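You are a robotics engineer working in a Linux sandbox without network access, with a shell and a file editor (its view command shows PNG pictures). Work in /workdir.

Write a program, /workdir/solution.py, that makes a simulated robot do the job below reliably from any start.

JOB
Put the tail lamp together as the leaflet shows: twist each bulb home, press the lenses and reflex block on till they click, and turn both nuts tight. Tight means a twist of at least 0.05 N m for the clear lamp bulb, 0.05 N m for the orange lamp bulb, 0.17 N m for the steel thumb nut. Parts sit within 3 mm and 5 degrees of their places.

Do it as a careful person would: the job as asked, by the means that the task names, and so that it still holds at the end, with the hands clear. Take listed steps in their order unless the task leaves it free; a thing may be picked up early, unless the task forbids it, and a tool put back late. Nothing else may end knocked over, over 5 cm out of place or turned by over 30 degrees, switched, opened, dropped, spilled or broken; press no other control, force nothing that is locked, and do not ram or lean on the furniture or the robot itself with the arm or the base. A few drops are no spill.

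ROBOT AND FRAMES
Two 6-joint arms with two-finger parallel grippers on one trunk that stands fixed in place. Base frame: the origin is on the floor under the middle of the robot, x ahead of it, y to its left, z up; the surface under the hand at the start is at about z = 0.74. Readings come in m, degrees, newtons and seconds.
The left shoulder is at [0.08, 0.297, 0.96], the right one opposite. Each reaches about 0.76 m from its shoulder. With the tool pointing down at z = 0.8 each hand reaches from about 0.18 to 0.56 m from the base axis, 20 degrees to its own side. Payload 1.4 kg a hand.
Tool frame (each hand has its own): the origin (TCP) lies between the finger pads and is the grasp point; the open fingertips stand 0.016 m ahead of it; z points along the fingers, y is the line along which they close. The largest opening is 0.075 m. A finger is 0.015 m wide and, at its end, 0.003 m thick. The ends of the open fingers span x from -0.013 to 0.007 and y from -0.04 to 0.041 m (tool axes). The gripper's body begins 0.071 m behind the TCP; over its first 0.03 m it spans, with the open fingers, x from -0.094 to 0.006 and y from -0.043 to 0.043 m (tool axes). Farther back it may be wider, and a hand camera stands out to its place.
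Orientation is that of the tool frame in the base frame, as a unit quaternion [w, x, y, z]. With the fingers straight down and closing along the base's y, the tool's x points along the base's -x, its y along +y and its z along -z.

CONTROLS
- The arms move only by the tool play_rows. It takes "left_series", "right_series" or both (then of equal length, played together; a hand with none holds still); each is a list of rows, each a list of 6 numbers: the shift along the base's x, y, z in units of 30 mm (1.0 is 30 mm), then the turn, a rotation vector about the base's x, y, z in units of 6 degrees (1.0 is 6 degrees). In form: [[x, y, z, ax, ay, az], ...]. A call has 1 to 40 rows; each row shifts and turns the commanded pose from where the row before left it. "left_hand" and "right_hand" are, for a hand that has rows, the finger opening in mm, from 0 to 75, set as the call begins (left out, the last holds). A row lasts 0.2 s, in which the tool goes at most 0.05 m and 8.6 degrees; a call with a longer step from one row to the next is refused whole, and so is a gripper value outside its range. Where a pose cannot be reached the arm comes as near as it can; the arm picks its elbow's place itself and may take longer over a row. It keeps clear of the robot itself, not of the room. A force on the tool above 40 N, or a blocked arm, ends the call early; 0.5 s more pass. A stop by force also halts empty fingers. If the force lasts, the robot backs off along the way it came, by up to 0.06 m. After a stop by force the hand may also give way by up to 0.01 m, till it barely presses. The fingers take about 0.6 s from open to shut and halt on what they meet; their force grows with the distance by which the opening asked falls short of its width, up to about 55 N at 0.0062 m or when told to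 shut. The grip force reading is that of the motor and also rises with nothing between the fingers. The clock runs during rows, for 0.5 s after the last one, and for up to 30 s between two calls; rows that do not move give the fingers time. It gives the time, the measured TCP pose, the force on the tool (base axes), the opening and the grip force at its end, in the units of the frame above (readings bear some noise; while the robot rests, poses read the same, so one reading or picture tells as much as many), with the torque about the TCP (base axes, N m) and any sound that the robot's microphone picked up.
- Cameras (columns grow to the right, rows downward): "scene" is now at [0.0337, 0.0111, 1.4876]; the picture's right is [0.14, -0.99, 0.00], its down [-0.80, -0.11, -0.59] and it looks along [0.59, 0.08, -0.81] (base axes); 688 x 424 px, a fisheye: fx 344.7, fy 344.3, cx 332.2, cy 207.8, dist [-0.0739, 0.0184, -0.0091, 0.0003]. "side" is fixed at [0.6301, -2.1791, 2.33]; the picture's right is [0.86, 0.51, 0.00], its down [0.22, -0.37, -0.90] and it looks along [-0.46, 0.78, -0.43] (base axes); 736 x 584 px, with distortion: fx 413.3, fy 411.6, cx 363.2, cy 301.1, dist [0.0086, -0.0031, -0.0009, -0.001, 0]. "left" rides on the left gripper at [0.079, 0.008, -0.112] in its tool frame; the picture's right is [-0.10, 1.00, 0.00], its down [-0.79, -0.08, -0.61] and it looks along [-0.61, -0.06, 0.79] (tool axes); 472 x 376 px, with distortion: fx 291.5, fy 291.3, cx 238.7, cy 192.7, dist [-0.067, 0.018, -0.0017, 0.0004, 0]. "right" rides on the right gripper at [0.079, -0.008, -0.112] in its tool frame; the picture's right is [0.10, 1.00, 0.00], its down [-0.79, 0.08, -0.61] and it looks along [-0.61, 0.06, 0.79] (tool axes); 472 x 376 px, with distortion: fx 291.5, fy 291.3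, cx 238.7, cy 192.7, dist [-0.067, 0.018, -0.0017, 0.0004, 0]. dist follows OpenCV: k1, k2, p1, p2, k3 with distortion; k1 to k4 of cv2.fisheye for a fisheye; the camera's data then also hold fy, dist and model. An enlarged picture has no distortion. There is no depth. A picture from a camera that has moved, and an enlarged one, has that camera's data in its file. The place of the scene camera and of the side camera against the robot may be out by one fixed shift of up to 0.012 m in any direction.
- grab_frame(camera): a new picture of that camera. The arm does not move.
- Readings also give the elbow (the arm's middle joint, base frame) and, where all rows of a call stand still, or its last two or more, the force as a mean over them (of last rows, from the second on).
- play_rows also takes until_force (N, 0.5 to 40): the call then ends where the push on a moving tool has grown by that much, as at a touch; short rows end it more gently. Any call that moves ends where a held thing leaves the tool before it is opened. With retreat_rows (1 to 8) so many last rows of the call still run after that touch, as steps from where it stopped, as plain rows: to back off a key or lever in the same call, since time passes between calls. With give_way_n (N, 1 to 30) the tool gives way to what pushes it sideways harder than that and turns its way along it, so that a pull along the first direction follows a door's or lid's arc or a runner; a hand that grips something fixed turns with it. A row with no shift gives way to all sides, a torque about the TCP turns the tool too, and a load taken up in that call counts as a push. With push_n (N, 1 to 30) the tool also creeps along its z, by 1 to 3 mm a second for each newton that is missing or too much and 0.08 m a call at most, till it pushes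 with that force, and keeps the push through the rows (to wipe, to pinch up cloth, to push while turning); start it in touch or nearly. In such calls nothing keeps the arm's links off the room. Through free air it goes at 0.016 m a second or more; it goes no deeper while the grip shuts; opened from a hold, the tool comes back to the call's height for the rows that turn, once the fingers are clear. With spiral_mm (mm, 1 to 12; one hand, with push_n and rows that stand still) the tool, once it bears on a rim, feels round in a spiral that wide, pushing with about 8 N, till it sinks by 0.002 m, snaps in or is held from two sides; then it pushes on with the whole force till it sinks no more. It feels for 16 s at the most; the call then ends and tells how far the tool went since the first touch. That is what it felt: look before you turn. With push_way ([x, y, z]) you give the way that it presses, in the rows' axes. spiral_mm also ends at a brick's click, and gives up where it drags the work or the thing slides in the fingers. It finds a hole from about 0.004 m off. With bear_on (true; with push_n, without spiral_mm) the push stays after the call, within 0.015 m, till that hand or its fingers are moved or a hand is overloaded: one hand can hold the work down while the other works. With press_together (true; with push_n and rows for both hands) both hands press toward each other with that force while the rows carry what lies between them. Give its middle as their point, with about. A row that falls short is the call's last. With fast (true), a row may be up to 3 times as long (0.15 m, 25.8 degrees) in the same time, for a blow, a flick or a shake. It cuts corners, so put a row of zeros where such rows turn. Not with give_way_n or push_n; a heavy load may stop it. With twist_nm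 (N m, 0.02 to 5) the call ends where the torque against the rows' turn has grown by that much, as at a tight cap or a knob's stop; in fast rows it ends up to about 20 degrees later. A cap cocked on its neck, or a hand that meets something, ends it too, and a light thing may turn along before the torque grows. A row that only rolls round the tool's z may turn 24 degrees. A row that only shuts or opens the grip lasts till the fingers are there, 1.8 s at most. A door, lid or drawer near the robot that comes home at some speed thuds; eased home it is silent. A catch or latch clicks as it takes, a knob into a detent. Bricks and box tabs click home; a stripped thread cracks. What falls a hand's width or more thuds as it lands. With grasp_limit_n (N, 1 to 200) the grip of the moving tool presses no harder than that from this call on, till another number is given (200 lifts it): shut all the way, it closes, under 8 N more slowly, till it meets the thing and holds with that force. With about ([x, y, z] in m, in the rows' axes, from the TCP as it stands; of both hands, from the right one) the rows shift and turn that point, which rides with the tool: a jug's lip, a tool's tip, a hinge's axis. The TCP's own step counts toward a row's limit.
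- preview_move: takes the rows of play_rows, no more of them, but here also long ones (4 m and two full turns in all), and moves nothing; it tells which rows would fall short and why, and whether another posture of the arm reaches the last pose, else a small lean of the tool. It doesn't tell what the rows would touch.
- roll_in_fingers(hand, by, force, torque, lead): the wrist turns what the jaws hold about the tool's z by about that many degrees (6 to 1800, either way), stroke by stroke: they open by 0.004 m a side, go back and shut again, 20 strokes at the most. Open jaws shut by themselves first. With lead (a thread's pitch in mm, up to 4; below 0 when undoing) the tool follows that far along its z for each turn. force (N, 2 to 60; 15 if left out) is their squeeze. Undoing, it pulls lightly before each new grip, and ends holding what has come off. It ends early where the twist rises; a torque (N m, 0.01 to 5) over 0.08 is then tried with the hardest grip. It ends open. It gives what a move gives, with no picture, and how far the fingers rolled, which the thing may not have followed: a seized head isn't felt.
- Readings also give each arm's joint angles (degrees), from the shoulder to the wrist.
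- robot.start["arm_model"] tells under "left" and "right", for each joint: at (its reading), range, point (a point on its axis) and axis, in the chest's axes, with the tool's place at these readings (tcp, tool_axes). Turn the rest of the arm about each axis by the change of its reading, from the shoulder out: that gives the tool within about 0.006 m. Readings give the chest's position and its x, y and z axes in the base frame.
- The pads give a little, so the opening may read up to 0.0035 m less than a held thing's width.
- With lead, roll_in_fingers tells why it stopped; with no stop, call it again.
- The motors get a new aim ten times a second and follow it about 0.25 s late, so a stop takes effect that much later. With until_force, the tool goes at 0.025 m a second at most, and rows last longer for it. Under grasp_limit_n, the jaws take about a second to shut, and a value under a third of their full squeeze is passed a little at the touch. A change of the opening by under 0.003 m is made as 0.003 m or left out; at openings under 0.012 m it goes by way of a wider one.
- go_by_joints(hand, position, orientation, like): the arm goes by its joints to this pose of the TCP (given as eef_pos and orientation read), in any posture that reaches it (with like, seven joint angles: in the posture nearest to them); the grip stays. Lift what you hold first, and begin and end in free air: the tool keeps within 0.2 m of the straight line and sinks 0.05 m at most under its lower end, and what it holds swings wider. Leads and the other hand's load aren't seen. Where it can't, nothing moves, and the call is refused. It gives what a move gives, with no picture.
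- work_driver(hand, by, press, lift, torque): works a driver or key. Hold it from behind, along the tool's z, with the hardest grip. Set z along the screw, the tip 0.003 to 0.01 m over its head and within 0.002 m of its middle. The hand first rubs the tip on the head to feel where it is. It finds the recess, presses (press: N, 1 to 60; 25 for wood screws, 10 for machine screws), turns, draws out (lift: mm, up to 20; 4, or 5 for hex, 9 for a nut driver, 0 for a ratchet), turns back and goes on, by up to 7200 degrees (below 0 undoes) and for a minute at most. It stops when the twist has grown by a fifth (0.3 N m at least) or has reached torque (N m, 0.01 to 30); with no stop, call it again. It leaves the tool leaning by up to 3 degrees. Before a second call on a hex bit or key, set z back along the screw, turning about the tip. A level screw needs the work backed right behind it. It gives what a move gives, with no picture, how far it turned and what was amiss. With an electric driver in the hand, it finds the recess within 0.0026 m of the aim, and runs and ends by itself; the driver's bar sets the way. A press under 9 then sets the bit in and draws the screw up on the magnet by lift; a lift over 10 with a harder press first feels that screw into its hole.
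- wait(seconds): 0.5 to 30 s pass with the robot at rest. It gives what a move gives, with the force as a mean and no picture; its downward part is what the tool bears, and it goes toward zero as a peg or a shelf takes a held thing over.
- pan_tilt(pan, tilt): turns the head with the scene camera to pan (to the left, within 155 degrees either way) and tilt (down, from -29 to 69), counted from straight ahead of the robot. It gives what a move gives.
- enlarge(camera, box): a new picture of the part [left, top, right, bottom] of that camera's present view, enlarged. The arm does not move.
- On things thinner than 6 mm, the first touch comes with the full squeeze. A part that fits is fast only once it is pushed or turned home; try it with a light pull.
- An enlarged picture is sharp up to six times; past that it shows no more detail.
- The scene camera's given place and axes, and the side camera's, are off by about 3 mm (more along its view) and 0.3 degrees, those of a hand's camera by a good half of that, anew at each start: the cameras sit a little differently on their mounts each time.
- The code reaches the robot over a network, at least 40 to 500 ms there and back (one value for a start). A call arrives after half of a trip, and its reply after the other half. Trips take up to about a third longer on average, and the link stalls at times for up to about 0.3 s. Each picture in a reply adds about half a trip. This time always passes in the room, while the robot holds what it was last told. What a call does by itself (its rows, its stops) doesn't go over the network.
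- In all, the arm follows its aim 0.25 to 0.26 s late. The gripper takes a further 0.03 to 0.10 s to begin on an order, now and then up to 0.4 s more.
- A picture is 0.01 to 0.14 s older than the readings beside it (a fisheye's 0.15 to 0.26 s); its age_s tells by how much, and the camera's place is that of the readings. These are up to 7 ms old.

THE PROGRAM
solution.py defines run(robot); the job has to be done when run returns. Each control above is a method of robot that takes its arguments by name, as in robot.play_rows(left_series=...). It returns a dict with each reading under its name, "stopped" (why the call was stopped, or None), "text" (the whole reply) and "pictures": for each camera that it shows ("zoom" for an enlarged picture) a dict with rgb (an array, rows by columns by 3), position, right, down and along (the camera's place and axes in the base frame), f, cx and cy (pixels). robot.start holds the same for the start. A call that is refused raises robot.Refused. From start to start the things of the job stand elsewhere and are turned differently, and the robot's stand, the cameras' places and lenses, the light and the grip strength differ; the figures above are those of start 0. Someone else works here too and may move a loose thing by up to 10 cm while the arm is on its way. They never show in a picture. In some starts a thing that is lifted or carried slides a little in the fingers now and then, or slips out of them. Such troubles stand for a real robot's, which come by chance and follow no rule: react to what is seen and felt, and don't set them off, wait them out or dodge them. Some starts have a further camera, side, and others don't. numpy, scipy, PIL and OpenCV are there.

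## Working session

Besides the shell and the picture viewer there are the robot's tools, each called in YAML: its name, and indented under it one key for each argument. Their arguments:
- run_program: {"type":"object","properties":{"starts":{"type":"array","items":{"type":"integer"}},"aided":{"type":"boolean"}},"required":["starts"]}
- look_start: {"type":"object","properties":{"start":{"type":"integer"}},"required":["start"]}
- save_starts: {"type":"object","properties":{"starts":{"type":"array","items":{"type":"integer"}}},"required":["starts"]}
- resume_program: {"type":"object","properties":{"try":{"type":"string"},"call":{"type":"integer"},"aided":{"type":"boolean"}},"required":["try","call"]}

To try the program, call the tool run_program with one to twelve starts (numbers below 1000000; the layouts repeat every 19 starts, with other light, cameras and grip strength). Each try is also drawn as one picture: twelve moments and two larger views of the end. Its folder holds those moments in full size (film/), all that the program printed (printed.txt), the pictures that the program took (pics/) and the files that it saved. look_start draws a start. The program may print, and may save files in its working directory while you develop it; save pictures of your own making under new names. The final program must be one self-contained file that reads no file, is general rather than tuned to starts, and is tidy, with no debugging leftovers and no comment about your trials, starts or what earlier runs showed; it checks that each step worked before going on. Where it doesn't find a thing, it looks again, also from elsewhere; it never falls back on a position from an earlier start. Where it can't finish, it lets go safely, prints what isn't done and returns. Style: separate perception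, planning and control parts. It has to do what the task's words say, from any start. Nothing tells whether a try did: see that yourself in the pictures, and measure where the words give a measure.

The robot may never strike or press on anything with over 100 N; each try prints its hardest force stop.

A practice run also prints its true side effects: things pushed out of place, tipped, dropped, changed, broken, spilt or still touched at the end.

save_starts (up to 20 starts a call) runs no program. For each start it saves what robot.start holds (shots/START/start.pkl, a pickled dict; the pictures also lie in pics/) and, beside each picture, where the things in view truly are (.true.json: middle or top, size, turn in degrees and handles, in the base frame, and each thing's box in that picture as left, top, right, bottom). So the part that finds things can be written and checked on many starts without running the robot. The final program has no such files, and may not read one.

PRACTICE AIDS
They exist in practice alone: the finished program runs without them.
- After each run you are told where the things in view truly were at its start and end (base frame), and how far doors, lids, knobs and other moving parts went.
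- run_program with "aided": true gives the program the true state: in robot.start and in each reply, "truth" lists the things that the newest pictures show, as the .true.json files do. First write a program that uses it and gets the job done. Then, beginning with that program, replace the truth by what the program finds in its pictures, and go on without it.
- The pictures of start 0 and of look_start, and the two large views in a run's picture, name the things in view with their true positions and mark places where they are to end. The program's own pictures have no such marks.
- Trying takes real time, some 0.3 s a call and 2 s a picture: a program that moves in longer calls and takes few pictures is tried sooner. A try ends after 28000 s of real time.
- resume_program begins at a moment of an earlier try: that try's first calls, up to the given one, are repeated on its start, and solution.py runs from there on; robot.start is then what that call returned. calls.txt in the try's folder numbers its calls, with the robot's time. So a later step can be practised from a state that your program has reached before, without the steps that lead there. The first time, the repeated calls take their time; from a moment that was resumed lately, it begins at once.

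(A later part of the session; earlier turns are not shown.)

```bash
cd /workdir && dev/lg 039:143 785 868 | cut -c1-190; dev/lg 039:124 1180 1320 'snap|pop|FORGET' | cut -c1-200;  dev/lg 039:124 667 675 | cut -c1-230
```

```text
785 take_stock calls 2 missing [] head [32.5 3.7 1476.7] real 1076 cpu 120
785 PICK right red block [564. -188.5 753.] lean 35 > 35 reflex block cost 9.2 q [17.4 47.9 91.1 17.7 -25. 42.5]
787 locate r block x1 sup 0.97/0.98 n100 [1.4 -6.1 1.4] [-0. -0.1 -0.1] slide [-0.8 1.5 0. 0.1] 
789 locate r block x1 sup 0.98/0.98 n97 [0.2 -1.1 0.1] [-0. 0.1 -0.2] slide [-0.1 -0.3 0. 0.3] 
791 locate r block x1 sup 0.98/0.98 n98 [-0.5 1.4 -0.8] [0. 0.2 -0.] slide [0.1 -0.4 0. -0.1] 
791 close_in -> [-0.6 -0. 24.2] [0.2 0.2 -0.5]
793 locate r block x1 sup 0.98/0.98 n101 [-0.1 -1.3 0.9] [0.1 -0. -0.1] slide [-0. 0.2 0. 0.1] 
795 locate r block x1 sup 0.97/0.98 n102 [0.1 0.2 -0.6] [0.1 -0. -0.] slide [0.1 -0.1 0. 0.] 
795 close_in -> [1.2 -0.2 -0.7] [0.3 0.4 -0.6]
798 inspect block x1 sup 0.95 [0. 0.3 -0.3] [-0.1 0. 0.1] op 57.6 T[359.3 -24.2 34.] tilt 1 est[357.4 -27.8 35.2] 
798 INSERT right reflex block
800 locate r plate x1 sup 0.93/0.88 n257 [-3.1 4.1 0.2] [0.4 0.1 0.6] slide [-0. 0.2 0. 0.1] 
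801 inspect block x1 sup 0.97 [0. 0. 0.3] [-0. -2.2 0.] op 57.6 T[120.7 -2.9 83.] tilt 2 est[120.7 -3.5 82.9] 
803 locate r plate x1 sup 0.95/0.91 n259 [1.1 -0.2 0.4] [0.4 0.1 -0.1] slide [-0.2 0. 0. 0.] 
803 close_in -> [-2.3 7. 69.8] [2.1 1.3 0.2]
803 _PASS_MOUTH right
805 locate r plate x1 sup 0.94/0.89 n258 [1.3 -3.5 4.2] [0.2 -0.2 -0.2] slide [-0.5 0.1 0. 0.2] 
807 locate r plate x1 sup 0.93/0.86 n258 [0. -1.2 3.5] [0.2 -0.1 -0.1] slide [0.1 0.1 0. 0.] 
808 !! stopped in row 8 (right hand): the force on the tool passed its limit []
808 close_in -> [-16.3 11.2 59.9] [4. 6. -2.9]
808 MISHAP stopped in row 8 (right hand): the force on the tool passed its limit at 43 N (the readings are from after the stop); the commanded pose is now the measured on
808 PUT_DOWN right
817 take_stock calls 2 missing [] head [32.5 3.7 1476.7] real 1134 cpu 122
817 PICK right red block [404.6 -63.1 753.] lean 35 > 35 reflex block cost 11.2 q [36.5 28.3 128.8 -10.1 -4.6 8.]
819 locate r block x1 sup 0.91/0.94 n102 [0.5 -5.4 -1.8] [0.1 0.1 -0.4] slide [0. 0.8 0. 1.7] 
821 locate r block x1 sup 0.96/0.96 n96 [-0.4 0.3 0.2] [-0.1 0.1 0.1] slide [0.1 -0.1 0. -0.4] 
823 locate r block x1 sup 0.95/0.93 n98 [0.2 0.8 0.7] [-0. -0.1 0.1] slide [0.1 0. 0. 0.1] 
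825 locate r block x1 sup 0.95/0.96 n98 [-0.2 1.7 0.2] [0. -0. 0.2] slide [-0. 0. 0. -0.1] 
825 close_in -> [-1. 1.6 21.7] [0.1 0.1 0.2]
827 locate r block x1 sup 0.90/0.94 n101 [-0.8 -0.4 0.5] [0.1 0. -0.] slide [0.1 -0.2 0. -0.] 
829 locate r block x1 sup 0.91/0.92 n103 [-0.2 -0.8 -0.1] [0. -0. -0.] slide [0. -0.1 0. -0.] 
831 locate r block x1 sup 0.92/0.96 n101 [0.1 0.1 0.2] [0.1 0.1 0.] slide [-0.1 -0. 0. -0.] 
831 close_in -> [-0.2 -0.3 0.4] [0.2 0.2 0.5]
834 inspect block x1 sup 0.96 [0.1 0.2 -0.2] [-0. 0.5 0.1] op 57.6 T[173.8 -103.2 20.] tilt 4 est[172.4 -104.7 21.2] 
834 INSERT right reflex block
836 locate r plate x2 sup 0.94/0.89 n310 [-2.8 8.4 -0.5] [0.4 0.1 0.9] slide [-0.8 1.9 0. -0.2] 
837 inspect block x1 sup 0.85 [0. 0.1 0.1] [0. -0.9 -0.] op 57.6 T[121.7 9.1 61.] tilt 4 est[126.1 8.5 60.5] 
839 locate r plate x1 sup 0.94/0.91 n294 [-0.4 0.3 -0.8] [0. 0.1 0.1] slide [-0.2 0.2 0. 0.1] 
839 close_in -> [-0.5 -0.7 55.9] [0.3 0.2 0.1]
839 _PASS_MOUTH right
841 locate r plate x1 sup 0.94/0.90 n332 [0.1 -0.1 0.4] [-0.1 -0.1 -0.1] slide [1.1 -1.9 0. -0.1] 
843 locate r plate x1 sup 0.94/0.89 n329 [-0.3 1.7 -0.5] [0. 0.1 0.1] slide [0.1 -0.2 0. -0.] 
843 close_in -> [0.1 0. 3.6] [0.2 0.5 0.2]
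845 locate r plate x1 sup 0.94/0.90 n284 [0.4 -2.3 0.7] [-0.1 -0. -0.1] slide [-0.1 0.1 0. 0.] 
846 inspect block x1 sup 0.96 [-0.2 -0.1 0.5] [-0. -2.2 -0.] op 57.6 T[126.3 0.9 29.] tilt 1 est[126.5 0.6 27.9] 
848 locate r plate x1 sup 0.95/0.89 n226 [-0.3 -0.1 1.6] [0.3 0. -0.2] slide [0. -0. 0. 0.] 
851 CHECK_SEATED right reflex block
852 locate r block x1 sup 0.96/0.97 n94 [-2. 3.9 -3.1] [-0.1 0.1 0.3] slide [-0.1 -0.2 1.9 -0.2] T[126.8 1.8 28.] tilt 6 est[126.9 1.1 27.9] 
854 PRESS left
857 locate l plate x1 sup 0.95/0.90 n248 [-1.1 -0.4 0.3] [0.1 -0.2 0.1] slide [0.4 0. 0. -0.4] 
859 locate l plate x1 sup 0.94/0.89 n292 [-0.2 0.8 -0.5] [0. 0. -0.1] slide [-0.1 -0.1 0. 0.1] 
861 locate l plate x1 sup 0.95/0.91 n281 [0.3 0.3 0.5] [0. -0.1 0.1] slide [0. 0. 0. 0.] 
861 close_in -> [1.2 0.1 4.8] [-0.2 -0.1 -0.3]
863 press [-0. -0. -15.] [-1.2 -0. -3.4] [-0.8, -1.4, 16.4]
864 press [-0. -0. -22.] [-0.9 0.4 -2.4] [1.6, -1.0, 22.9]
865 press [-0. -0. -28.] [-1.8 0.5 -2.8] [-0.1, -1.5, 28.5]
866 press [-0. -0. -34.] [-2.2 0.6 -6.] [-1.3, -0.4, 32.8]
867 push [-0. -0. -0.] [6.7 -0.6 14.4] [-2.7, 1.0, 1.3]
868 MISHAP the reflex block does not click
1243 !! stopped in row 2 (left hand): the torque grew by the amount asked; the pop []
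1244 !! snap []
1320 FORGET grey nut [511.8 356.9 748.]
667 take_stock calls 2 missing [] head [30. 3.6 1479.7] real 941 cpu 110
667 PICK right red lens [796. -143.2 768.9] lean 65 > 65 [280. 140.] cost 14.3 q [11.6 82. 39.1 -4.9 0.8 0.]
669 locate r lens x5 sup 0.97/0.97 n118 [-6.2 8.3 -2.2] [0.1 0.3 0.] slide [5.8 -5.4 0. 0.1] 
671 locate r lens x5 sup 0.78/0.78 n131 [-4.7 9.8 -0.1] [-0.3 0.1 0.1] slide [4.5 -6.7 0. -12.] 
673 locate r lens x1 sup 0.90/0.90 n123 [-3.6 1.2 -0.9] [0. 0.1 -0.] slide [0.8 -0.2 0. 0.3] 
674 !! ['right hand out of reach, approached as far as the arm can: row 1 (row 1: the arm is stretched; short by 0.011 m and 1.0 degrees)']
674 close_in -> [-10.4 3.7 28.] [-0.3 0.2 0.1]
674 MISHAP a pose is out of reach
```

```bash
cd /workdir && dev/lg 039:124 900 1250 'TWIST|stroke|!!' | cut -c1-140 | (head -5; echo ...; tail -12); grep -n "^124[0-6] " runs/039_start124/calls.txt | cut -c1-200; grep -c pop runs/03[1-9]*/log.txt | grep -v ':0'; grep -h -B3 -A3 'pop' runs/03[1-3]*/log.txt | cut -c1-150 | head -40
```

```text
911 TWIST left left nut lean 35 -36..-100
924 stroke (False, 64) lag -0.9 op 19.2 [-0.09, 0.0, 0.02]
934 stroke (False, 64) lag -0.9 op 20.8 [-0.1, -0.08, 0.05]
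942 stroke (False, 64) lag -1.0 op 19.4 [0.06, -0.06, 0.06]
950 stroke (False, 64) lag -0.7 op 20.7 [-0.08, -0.07, 0.03]
...
1240:1240 1777.2 s play_rows
1241:1241 1778.3 s play_rows
1242:1242 1779.5 s play_rows
1243:1243 1780.4 s play_rows
1244:1244 1781.6 s play_rows
1245:1245 1782.8 s play_rows
1246:1246 1783.9 s play_rows
runs/037_start112/log.txt:1
runs/039_start124/log.txt:1
```

```bash
cd /workdir; ls; wc -l src/*; cat src/k_job.py
```

```text
data
dev
exp
old
pics
runs
shots
solution.py
src
start0
view
   156 src/a_geometry.py
   208 src/b_shapes.py
   158 src/c_parts.py
   220 src/d_vision.py
   242 src/e_survey.py
   202 src/f_bench.py
   400 src/g_plan.py
   224 src/h_arm.py
   231 src/i_eyes.py
   267 src/j_skills.py
   154 src/k_job.py
  2462 total
# =============================================================================
# The job
# =============================================================================

PATIENCE = 30       # attempts in a row that make no further part fast, before giving up
# For parts that are twisted: the opening between strokes, the stroke wanted, and the most that they may need.
TWISTS = {"bulb": (34 * MM, 110 * DEG, 300 * DEG), "nut": (30 * MM, 200 * DEG, 4000 * DEG)}

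CLICK_FORCES, NUDGE_FORCES = (15, 22, 28, 34), (10,)
NUDGE_SPOTS = {"reflector": (24, 0), "rim": (165, 20)}      # for parts that only lie in their seats


class Fitter:
    """Works through the leaflet's steps."""

    def __init__(self, robot):
        self.link, self.bench = Link(robot), Bench()
        self.overseer = Overseer(self.link, self.bench)
        self.hands = [Hand(self.link, self.bench, side) for side in SIDES]
        self.arms = [hand.arm for hand in self.hands]
        self.uncalibrated, self.troubled = list(self.hands), []
        self.planner = Planner(self.bench, self.arms)

    def undone(self):
        return [seat for seat in self.bench.seats if not seat.fast]

    def work(self):
        fewest, idle = len(self.undone()), 0
        while self.undone() and idle < PATIENCE:
            self.attempt(self.advance)
            if self.link.has_heard("pop"):      # a catch has let go, and it could be any of them
                for seat in self.bench.seats:
                    seat.fast &= not seat.clicked
            idle = 0 if len(self.undone()) < fewest else idle + 1
            fewest = min(fewest, len(self.undone()))

    def leave(self):
        """Lets go of everything and takes the hands clear."""
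        for hand in self.troubled:
            self.attempt(hand.withdraw)
        for hand in self.hands:
            self.attempt(hand.park)

    def attempt(self, action):
        try:
            action()
        except Mishap as mishap:
            print(f"Mishap: {mishap}.")
            self.troubled = [hand for hand in self.hands if not hand.parked]

    def advance(self):
        """Does the next thing that there is to do."""
        step = next(step for step in self.bench.steps if self.undone()[0] in step)
        filled = [seat for seat in step if seat.thing and not seat.fast]
        if self.troubled:
            self.troubled.pop().withdraw()
        elif not self.bench.plate:
            self.park()
            self.overseer.look_anew()
            if not self.bench.plate:
                raise Mishap("the back plate is not to be seen")
        elif self.uncalibrated:
            self.hand_of(self.uncalibrated[-1].arm).calibrate()
            self.uncalibrated.pop()
        elif filled:
            self.fasten(filled[0])
        else:
            self.fetch([seat for seat in step if not seat.thing])

    def park(self):
        for hand in self.hands:
            hand.park()

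    def hand_of(self, arm):
        """The hand of an arm, with the other one out of its way."""
        hand, other = sorted(self.hands, key=lambda hand: hand.arm is not arm)
        other.park()
        return hand

    def fetch(self, seats):
        """Makes one move towards filling one of these seats."""
        self.park()
        self.overseer.take_stock()
        move = self.planner.prepare() or self.planner.next_move(seats)
        if move is None:
            self.overseer.look_anew()
            raise Mishap(f"no part for the {seats[0].name} is in sight and in reach")
        if isinstance(move, Drag):
            self.hand_of(move.arm).drag(move)
        else:
            self.make_hop(move)

    def make_hop(self, hop):
        hand = self.hand_of(hop.arm)
        self.planner.shunned.append(hop.thing.frame @ hop.take)
        hand.pick(hop)
        self.planner.shunned[-1] = hop.place @ hop.leave
        if hop.seat is None:
            hand.put_down([hop.place])
        else:
            hand.insert(hop.seat)
        if hop.seat in self.bench.seats:
            hop.seat.thing = hop.thing
            hand.check_seated(hop.seat, hop.seat.levels.rest)
            hop.seat.fast = hop.seat.kind in NUDGE_SPOTS
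        self.planner.shunned.pop()

    def fasten(self, seat):
        if seat.kind in TWISTS:
            self.twist_home(seat)
        elif seat.kind in NUDGE_SPOTS:
            self.nudge_home(seat)
        else:
            self.press_home(seat)
        seat.fast = True

    def twist_home(self, seat):
        opening, wanted, most = TWISTS[seat.kind]
        stroke = plan_stroke(self.bench, self.arms, seat.thing, opening, wanted)
        if stroke is None:
            raise Mishap(f"there is no room to turn the {seat.name}")
        hand = self.hand_of(stroke.arm)
        hand.twist(seat, stroke, most)
        hand.check_seated(seat, seat.levels.home)

    def press(self, seat, spot, forces):
        """Presses on a spot of a seated part's top; gives the hand that did it."""
        thing = seat.thing
        point = carry(thing.frame, np.r_[np.multiply(spot, MM), thing.shape.corners[:, 2].max()])
        plan = plan_press(self.bench, self.arms, thing, point)
        if plan is None:
            raise Mishap(f"there is no room to press the {seat.name}")
        hand = self.hand_of(plan[0])
        seat.clicked |= hand.press(plan[1], forces)
        return hand

    def press_home(self, seat):
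        self.press(seat, (0, 0), CLICK_FORCES)
        if not seat.clicked:
            raise Mishap(f"the {seat.name} does not click")
        seat.thing.frame = self.bench.place_of(seat, seat.levels.home)

    def nudge_home(self, seat):
        for side in (-1, 1):
            hand = self.press(seat, np.multiply(NUDGE_SPOTS[seat.kind], side), NUDGE_FORCES)
        hand.check_seated(seat, seat.levels.home)


def run(robot):
    fitter = Fitter(robot)
    fitter.work()
    fitter.leave()
    undone = ", ".join(seat.name for seat in fitter.undone())
    print(f"Not done: {undone}." if undone else "The tail lamp is put together.")
```

```bash
cd /workdir; cat src/j_skills.py
```

```text
# =============================================================================
# Control: what one hand does, guided by its camera
# =============================================================================

GRIP_FORCE = {"reflector": 45, "bulb": 45, "lens": 45, "block": 45, "nut": 200, "rim": 200, "plate": 200}
TIGHT_LAG = {"bulb": 1.7 * DEG, "nut": 2.8 * DEG}       # the wrist gives by a degree for 0.125 N m
THREAD_PITCH = 1 * MM
DRAG_FORCE = 4.0
STIR_FORCE = {"reflector": 2.0, "bulb": 1.2, "lens": 2.0, "block": 2.0, "nut": 1.4, "rim": 2.0}


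class Hand:
    """An arm with its camera. Each skill checks its outcome and raises a Mishap if that is amiss."""

    def __init__(self, link, bench, side):
        self.link, self.bench = link, bench
        self.arm = Arm(link, side)
        self.eye = HandEye(link, bench, self.arm)
        self.parked = False

    def travel(self, goal, opening=None):
        path = plan_path(self.bench, self.arm, goal, max(opening or 0, self.arm.opening))
        if path is None:
            raise Mishap(f"the {self.arm.side} hand has no free way")
        self.parked = False
        self.arm.follow(path, opening=opening)

    def approach(self, goal, opening=None, focus=None):
        self.travel(goal, opening)
        if focus and len(LIES[focus.kind]) > 1:
            self.eye.check_lie(focus)
        self.eye.check_surroundings(focus)

    def outstretched(self, bearing, reach, height, lean=0.0, aside=0.0):
        """A pose of the tool at some bearing and reach from the arm's root."""
        place = self.arm.kinematics.root * [1, 1, 0] + turn(EZ * bearing) @ [reach, 0, height]
        return leaning(place, bearing + aside, lean)

    def park(self):
        """Takes the arm out of the way of the other one and of the scene camera."""
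        if not self.parked:
            self.travel(self.outstretched(88 * DEG * self.arm.mirror, 0.26, 0.98))
            self.parked = True

    def calibrate(self):
        """Learns where the camera and the tool truly are, from a few looks at the plate."""
        plate, mounted = self.bench.plate, False
        way = plate.position - self.arm.kinematics.root
        for reach, height, lean, aside in ((0.42, 0.93, 15, 0), (0.47, 0.89, 25, 25), (0.44, 0.88, 15, -25)):
            self.travel(self.outstretched(np.arctan2(way[1], way[0]), reach, height, lean * DEG, aside * DEG), WIDEST)
            mounted = mounted or self.eye.learn_mount()
            self.eye.locate(plate)

    def close_in(self, focus, local, heights, tolerance, spot=PAD):
        """Comes down by these heights over a pose in the focus' frame till a spot of the tool is right above it."""
        arm = self.arm
        for height in heights:
            goal, tool = shifted(focus.frame @ local, EZ * height), arm.tool
            miss = carry(goal, spot) - carry(tool, spot)
            aligned = np.linalg.norm(difference(goal, tool)[1]) < 0.8 * DEG
            if aligned and np.linalg.norm(miss[:2]) < tolerance and abs(miss[2]) < 1.5 * MM + height / 20:
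                return
            arm.creep(shifted(tool, miss) if aligned else goal)
            self.eye.locate(focus)

    def pick(self, hop):
        arm, thing = self.arm, hop.thing
        self.approach(shifted(thing.frame @ hop.take, EZ * 50 * MM), hop.opening, thing)
        self.close_in(thing, hop.take, np.array([28, 26, 24]) * MM, 2 * MM)
        thing.doubt = 0.2 * MM      # from farther down, its heading shows less well
        self.close_in(thing, hop.take, np.array([1, 0, 0]) * MM, 1.2 * MM)
        arm.set_fingers(0, GRIP_FORCE[thing.kind])
        if abs(arm.opening + 1 * MM - hop.grasp.width) > 3 * MM:
            arm.set_fingers(hop.opening)
            raise Mishap(f"the fingers missed the {thing.kind}")
        grip = inverse(arm.tool) @ thing.frame
        arm.held, arm.grip = thing, shifted(grip, -EY * carry(grip @ hop.take, PAD)[1])
        arm.rise(25 * MM)
        self.eye.inspect()

    def let_go(self, opening, frame):
        """Leaves the held part, which is then taken to lie at a frame."""
        arm, thing = self.arm, self.arm.held
        thing.frame, thing.doubt, arm.held = frame, 3 * MM, None
        arm.set_fingers(opening)
        arm.rise(40 * MM)

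    def put_down(self, places):
        arm = self.arm
        frame, opening = self._plan_leave(places)
        goal = frame @ inverse(arm.grip)
        self.approach(shifted(goal, EZ * 60 * MM))
        self.bench.hazards.append(frame[:3, 3])     # in case that the way down is blocked
        arm.follow(straight(arm.tool, shifted(goal, EZ * 15 * MM), 9 * MM))
        arm.creep(shifted(goal, -EZ * 1.5 * MM))
        self.bench.hazards.pop()
        self.let_go(opening, settled(arm.held.at(frame)))

    def _plan_leave(self, places):
        plan = plan_leave(self.bench, self.arm, places)
        if plan is None:
            raise Mishap(f"the {self.arm.held.kind} cannot be brought to its place with this grip")
        return plan

    def insert(self, seat):
        """Brings the held part down into a seat and leaves it there."""
        arm, thing, base, levels = self.arm, self.arm.held, self.bench.first(seat.base), seat.levels
        frame, opening = self._plan_leave([self.bench.place_of(seat)])
        local = shifted(inverse(base.frame) @ frame, -EZ * levels.release)
        self.travel(shifted(base.frame @ local @ inverse(arm.grip), EZ * levels.entry))
        self.eye.locate(base)
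        self.eye.inspect()
        self.close_in(base, local @ inverse(arm.grip), [levels.entry - 3 * MM], 3 * MM, arm.grip[:3, 3])
        for mouth in levels.mouths:
            self._pass_mouth(base, shifted(local, EZ * mouth))
        self._lower(base, shifted(local, EZ * levels.release))
        arm.follow([arm.tool], pause=0)
        self.let_go(opening, shifted(base.frame @ local, EZ * levels.rest))

    def _miss(self, base, local):
        """How far the held part's foot is from a pose in the base's frame."""
        return (self.arm.tool @ self.arm.grip - base.frame @ local)[:3, 3]

    def _pass_mouth(self, base, local):
        """Lines the held part up just above a mouth and works it in, anew till that succeeds."""
        arm = self.arm

        def inside():
            self.eye.locate(base)
            self.eye.inspect()
            miss = self._miss(base, local)
            return miss[2] < -2.6 * MM and np.linalg.norm(miss[:2]) < 4.5 * MM

        for _ in range(5):
            self.close_in(base, local @ inverse(arm.grip), np.array([5, 3.5, 2.5, 2]) * MM, 1 * MM, arm.grip[:3, 3])
            arm.creep(shifted(arm.tool, -self._miss(base, local) - EZ * 5.5 * MM), 3 * MM)
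            if inside():
                return
            self._stir(base, local, 3.5 * MM)
            if inside():
                return
            arm.rise(10 * MM)
            self.eye.locate(base)
        raise Mishap(f"the {arm.held.kind} does not go into its seat")

    def _lower(self, base, local):
        """Takes the held part on down to a pose in the base's frame, and works it loose where it sticks."""
        arm, pushes = self.arm, [2 * MM, 6 * MM, 7 * MM, 12 * MM, 20 * MM]
        while (height := self._miss(base, local)[2]) > 1.8 * MM:
            if not pushes:
                raise Mishap(f"the {arm.held.kind} sticks on its way down")
            if pushes[0] > 6 * MM:
                self._stir(base, shifted(local, EZ * height), min(height - 1 * MM, 3.5 * MM))
            goal = shifted(base.frame @ local, np.r_[self._miss(base, local)[:2] / 2, -pushes.pop(0)])
            arm.follow(straight(arm.tool, goal @ inverse(arm.grip), 4 * MM))
            self.eye.locate(base)

    def _stir(self, base, local, depth):
        """Bears lightly on a mouth, twisting and feeling round in growing circles, till the part sinks or slides."""
        arm, foot = self.arm, base.frame @ local
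        angles, twist = np.arange(10) * np.pi / 4, min(2 * MM / arm.held.shape.radius, 2.5 * DEG)
        for aside in np.geomspace(0.45, STIR_FORCE[arm.held.kind], 6):
            tools = np.array([turned(foot, EZ * twist * np.sin(0.55 * angle)) for angle in angles]) @ inverse(arm.grip)
            forces = aside * np.column_stack([np.cos(angles), np.sin(angles), 0 * angles]) - (1.7 + aside) * EZ
            arm.push(tools, arm.grip[:3, 3], forces, pause=0)
            miss = self._miss(base, local)
            if miss[2] < -depth or np.linalg.norm(miss[:2]) > 4 * MM:
                break
            angles += 10 * np.pi / 4
        else:
            arm.push(foot @ inverse(arm.grip), arm.grip[:3, 3], np.outer([3.5, 4.5, 5], -EZ))
        arm.push(foot @ inverse(arm.grip), arm.grip[:3, 3], np.outer([2], -EZ), pause=0)

    def withdraw(self):
        """Gets clear of the work after a mishap, and puts down what is held."""
        arm = self.arm
        if not arm.held and arm.squeezing:
            arm.set_fingers(arm.opening + 6 * MM)
        if arm.tool[2, 3] < TABLE + 0.1:
            arm.rise(40 * MM)
        if arm.held:
            self.put_down(free_places(self.bench, arm.held) or [arm.held.frame])

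    def check_seated(self, seat, height):
        """Makes sure that the part in a seat stands straight, and no higher than this."""
        thing, plate = seat.thing, self.bench.plate
        local = inverse(plate.frame) @ thing.frame
        try:
            self.eye.locate(thing, spread(np.array([0.7, 0.7, 3]) * MM, np.array([2, 2, 0.5]) * DEG))
            seen = inverse(plate.frame) @ thing.frame
        finally:
            thing.frame = plate.frame @ local
        if seen[2, 3] > height + 3 * MM or angle_between(seen[:3, 2], EZ) > 8 * DEG:
            raise Mishap(f"the {seat.name} does not sit as it should")

    def drag(self, drag):
        """Bears on a part with a fingertip and draws it along the table."""
        arm, thing = self.arm, drag.thing
        self.approach(shifted(thing.frame @ drag.take, EZ * 35 * MM), WIDEST, thing)
        self.close_in(thing, drag.take, np.array([10, 6, 5]) * MM, 2 * MM, drag.spot)
        start, bearing = thing.frame @ drag.take, -DRAG_FORCE * EZ
        path = straight(start, shifted(start, drag.pull), 4 * MM)
        arm.push(start, drag.spot, np.outer([0, 0.4, 0.7, 1], bearing), pause=0)
        self.bench.forget(thing)
        arm.push(np.array(path), drag.spot, [bearing + 0.5 * DRAG_FORCE * unit(drag.pull)] * len(path))
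        arm.push(arm.tool, drag.spot, np.outer([0.7, 0.3, 0], bearing), pause=0)
        arm.rise(35 * MM)

    def press(self, tool, strengths):
        """Presses ever harder with the shut fingers at this pose; tells whether something clicked."""
        arm, plate = self.arm, self.bench.plate
        local = inverse(plate.frame) @ tool
        self.approach(shifted(tool, EZ * 25 * MM), 0.0, plate)
        self.close_in(plate, local, np.array([6, 4]) * MM, 2 * MM, FINGERTIP)
        arm.creep(shifted(plate.frame @ local, -EZ * 3 * MM), 4 * MM)
        for forces in itertools.pairwise((1, *strengths)):
            arm.push(arm.tool, FINGERTIP, np.outer(np.linspace(*forces, 5)[1:], -EZ), pause=3)
            if clicked := self.link.has_heard("snap"):
                break
        arm.push(arm.tool, FINGERTIP, np.outer([10, 5, 2, 0], -EZ))
        arm.rise(30 * MM)
        return clicked

    def twist(self, seat, stroke, most):
        """Turns a seated part clockwise, stroke by stroke, till it is tight."""
        arm, thing, plate, total = self.arm, seat.thing, self.bench.plate, 0.0

        def arc(start, end, lift=0.0):
            bearings = np.linspace(start, end, int(abs(end - start) / (7.5 * DEG)) + 2)[1:]
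            return [shifted(twisting_tool(thing, bearing, stroke.lean), EZ * lift) for bearing in bearings]

        self.approach(arc(stroke.start, stroke.start, 40 * MM)[0], stroke.opening, plate)
        self.close_in(plate, inverse(plate.frame) @ arc(stroke.start, stroke.start)[0], [22 * MM, 20 * MM], 1.5 * MM)
        tight = False
        while not tight and total < most:
            if total:
                arm.follow(arc(stroke.end, stroke.start, 2 * MM))
                self.eye.locate(plate)
            self.close_in(plate, inverse(plate.frame) @ arc(stroke.start, stroke.start)[0], [1 * MM] * 2, 2 * MM)
            arm.creep(arc(stroke.start, stroke.start)[0])
            arm.set_fingers(0, GRIP_FORCE[thing.kind])
            if arm.opening < 15 * MM:
                raise Mishap(f"the fingers missed the {seat.name}")
            tight, angle = self._stroke(arc, stroke, TIGHT_LAG[thing.kind])
            arm.set_fingers(stroke.opening)
            total += max(angle, 5 * DEG)
            room = thing.position[2] - TABLE - seat.levels.home
            thing.frame = shifted(thing.frame, -EZ * (room if tight else min(room, THREAD_PITCH * angle / 2 / np.pi)))
        arm.rise(35 * MM)
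        if not tight:
            raise Mishap(f"the {seat.name} does not get tight")

    def _stroke(self, arc, stroke, tight_lag):
        """Turns the gripped part freely, and by small steps where it resists. Tells if it is tight, and the angle."""
        arm, bearing, small_steps = self.arm, stroke.start, 0
        while bearing > stroke.end + 1e-6:
            if small_steps:
                goal = max(bearing - 2.5 * DEG, stroke.end)
                arm.follow(arc(bearing, goal, -1 * MM), pause=2)
                bearing, small_steps = goal, small_steps - 1
            elif arm.follow(arc(bearing, stroke.end, -1 * MM), twist_nm=0.12):
                bearing, small_steps = bearing + wrap(heading(arm.tool) + np.pi - bearing), 8
            else:
                bearing = stroke.end
            if arm.lag > tight_lag:
                return True, stroke.start - bearing
        return False, stroke.start - bearing
```

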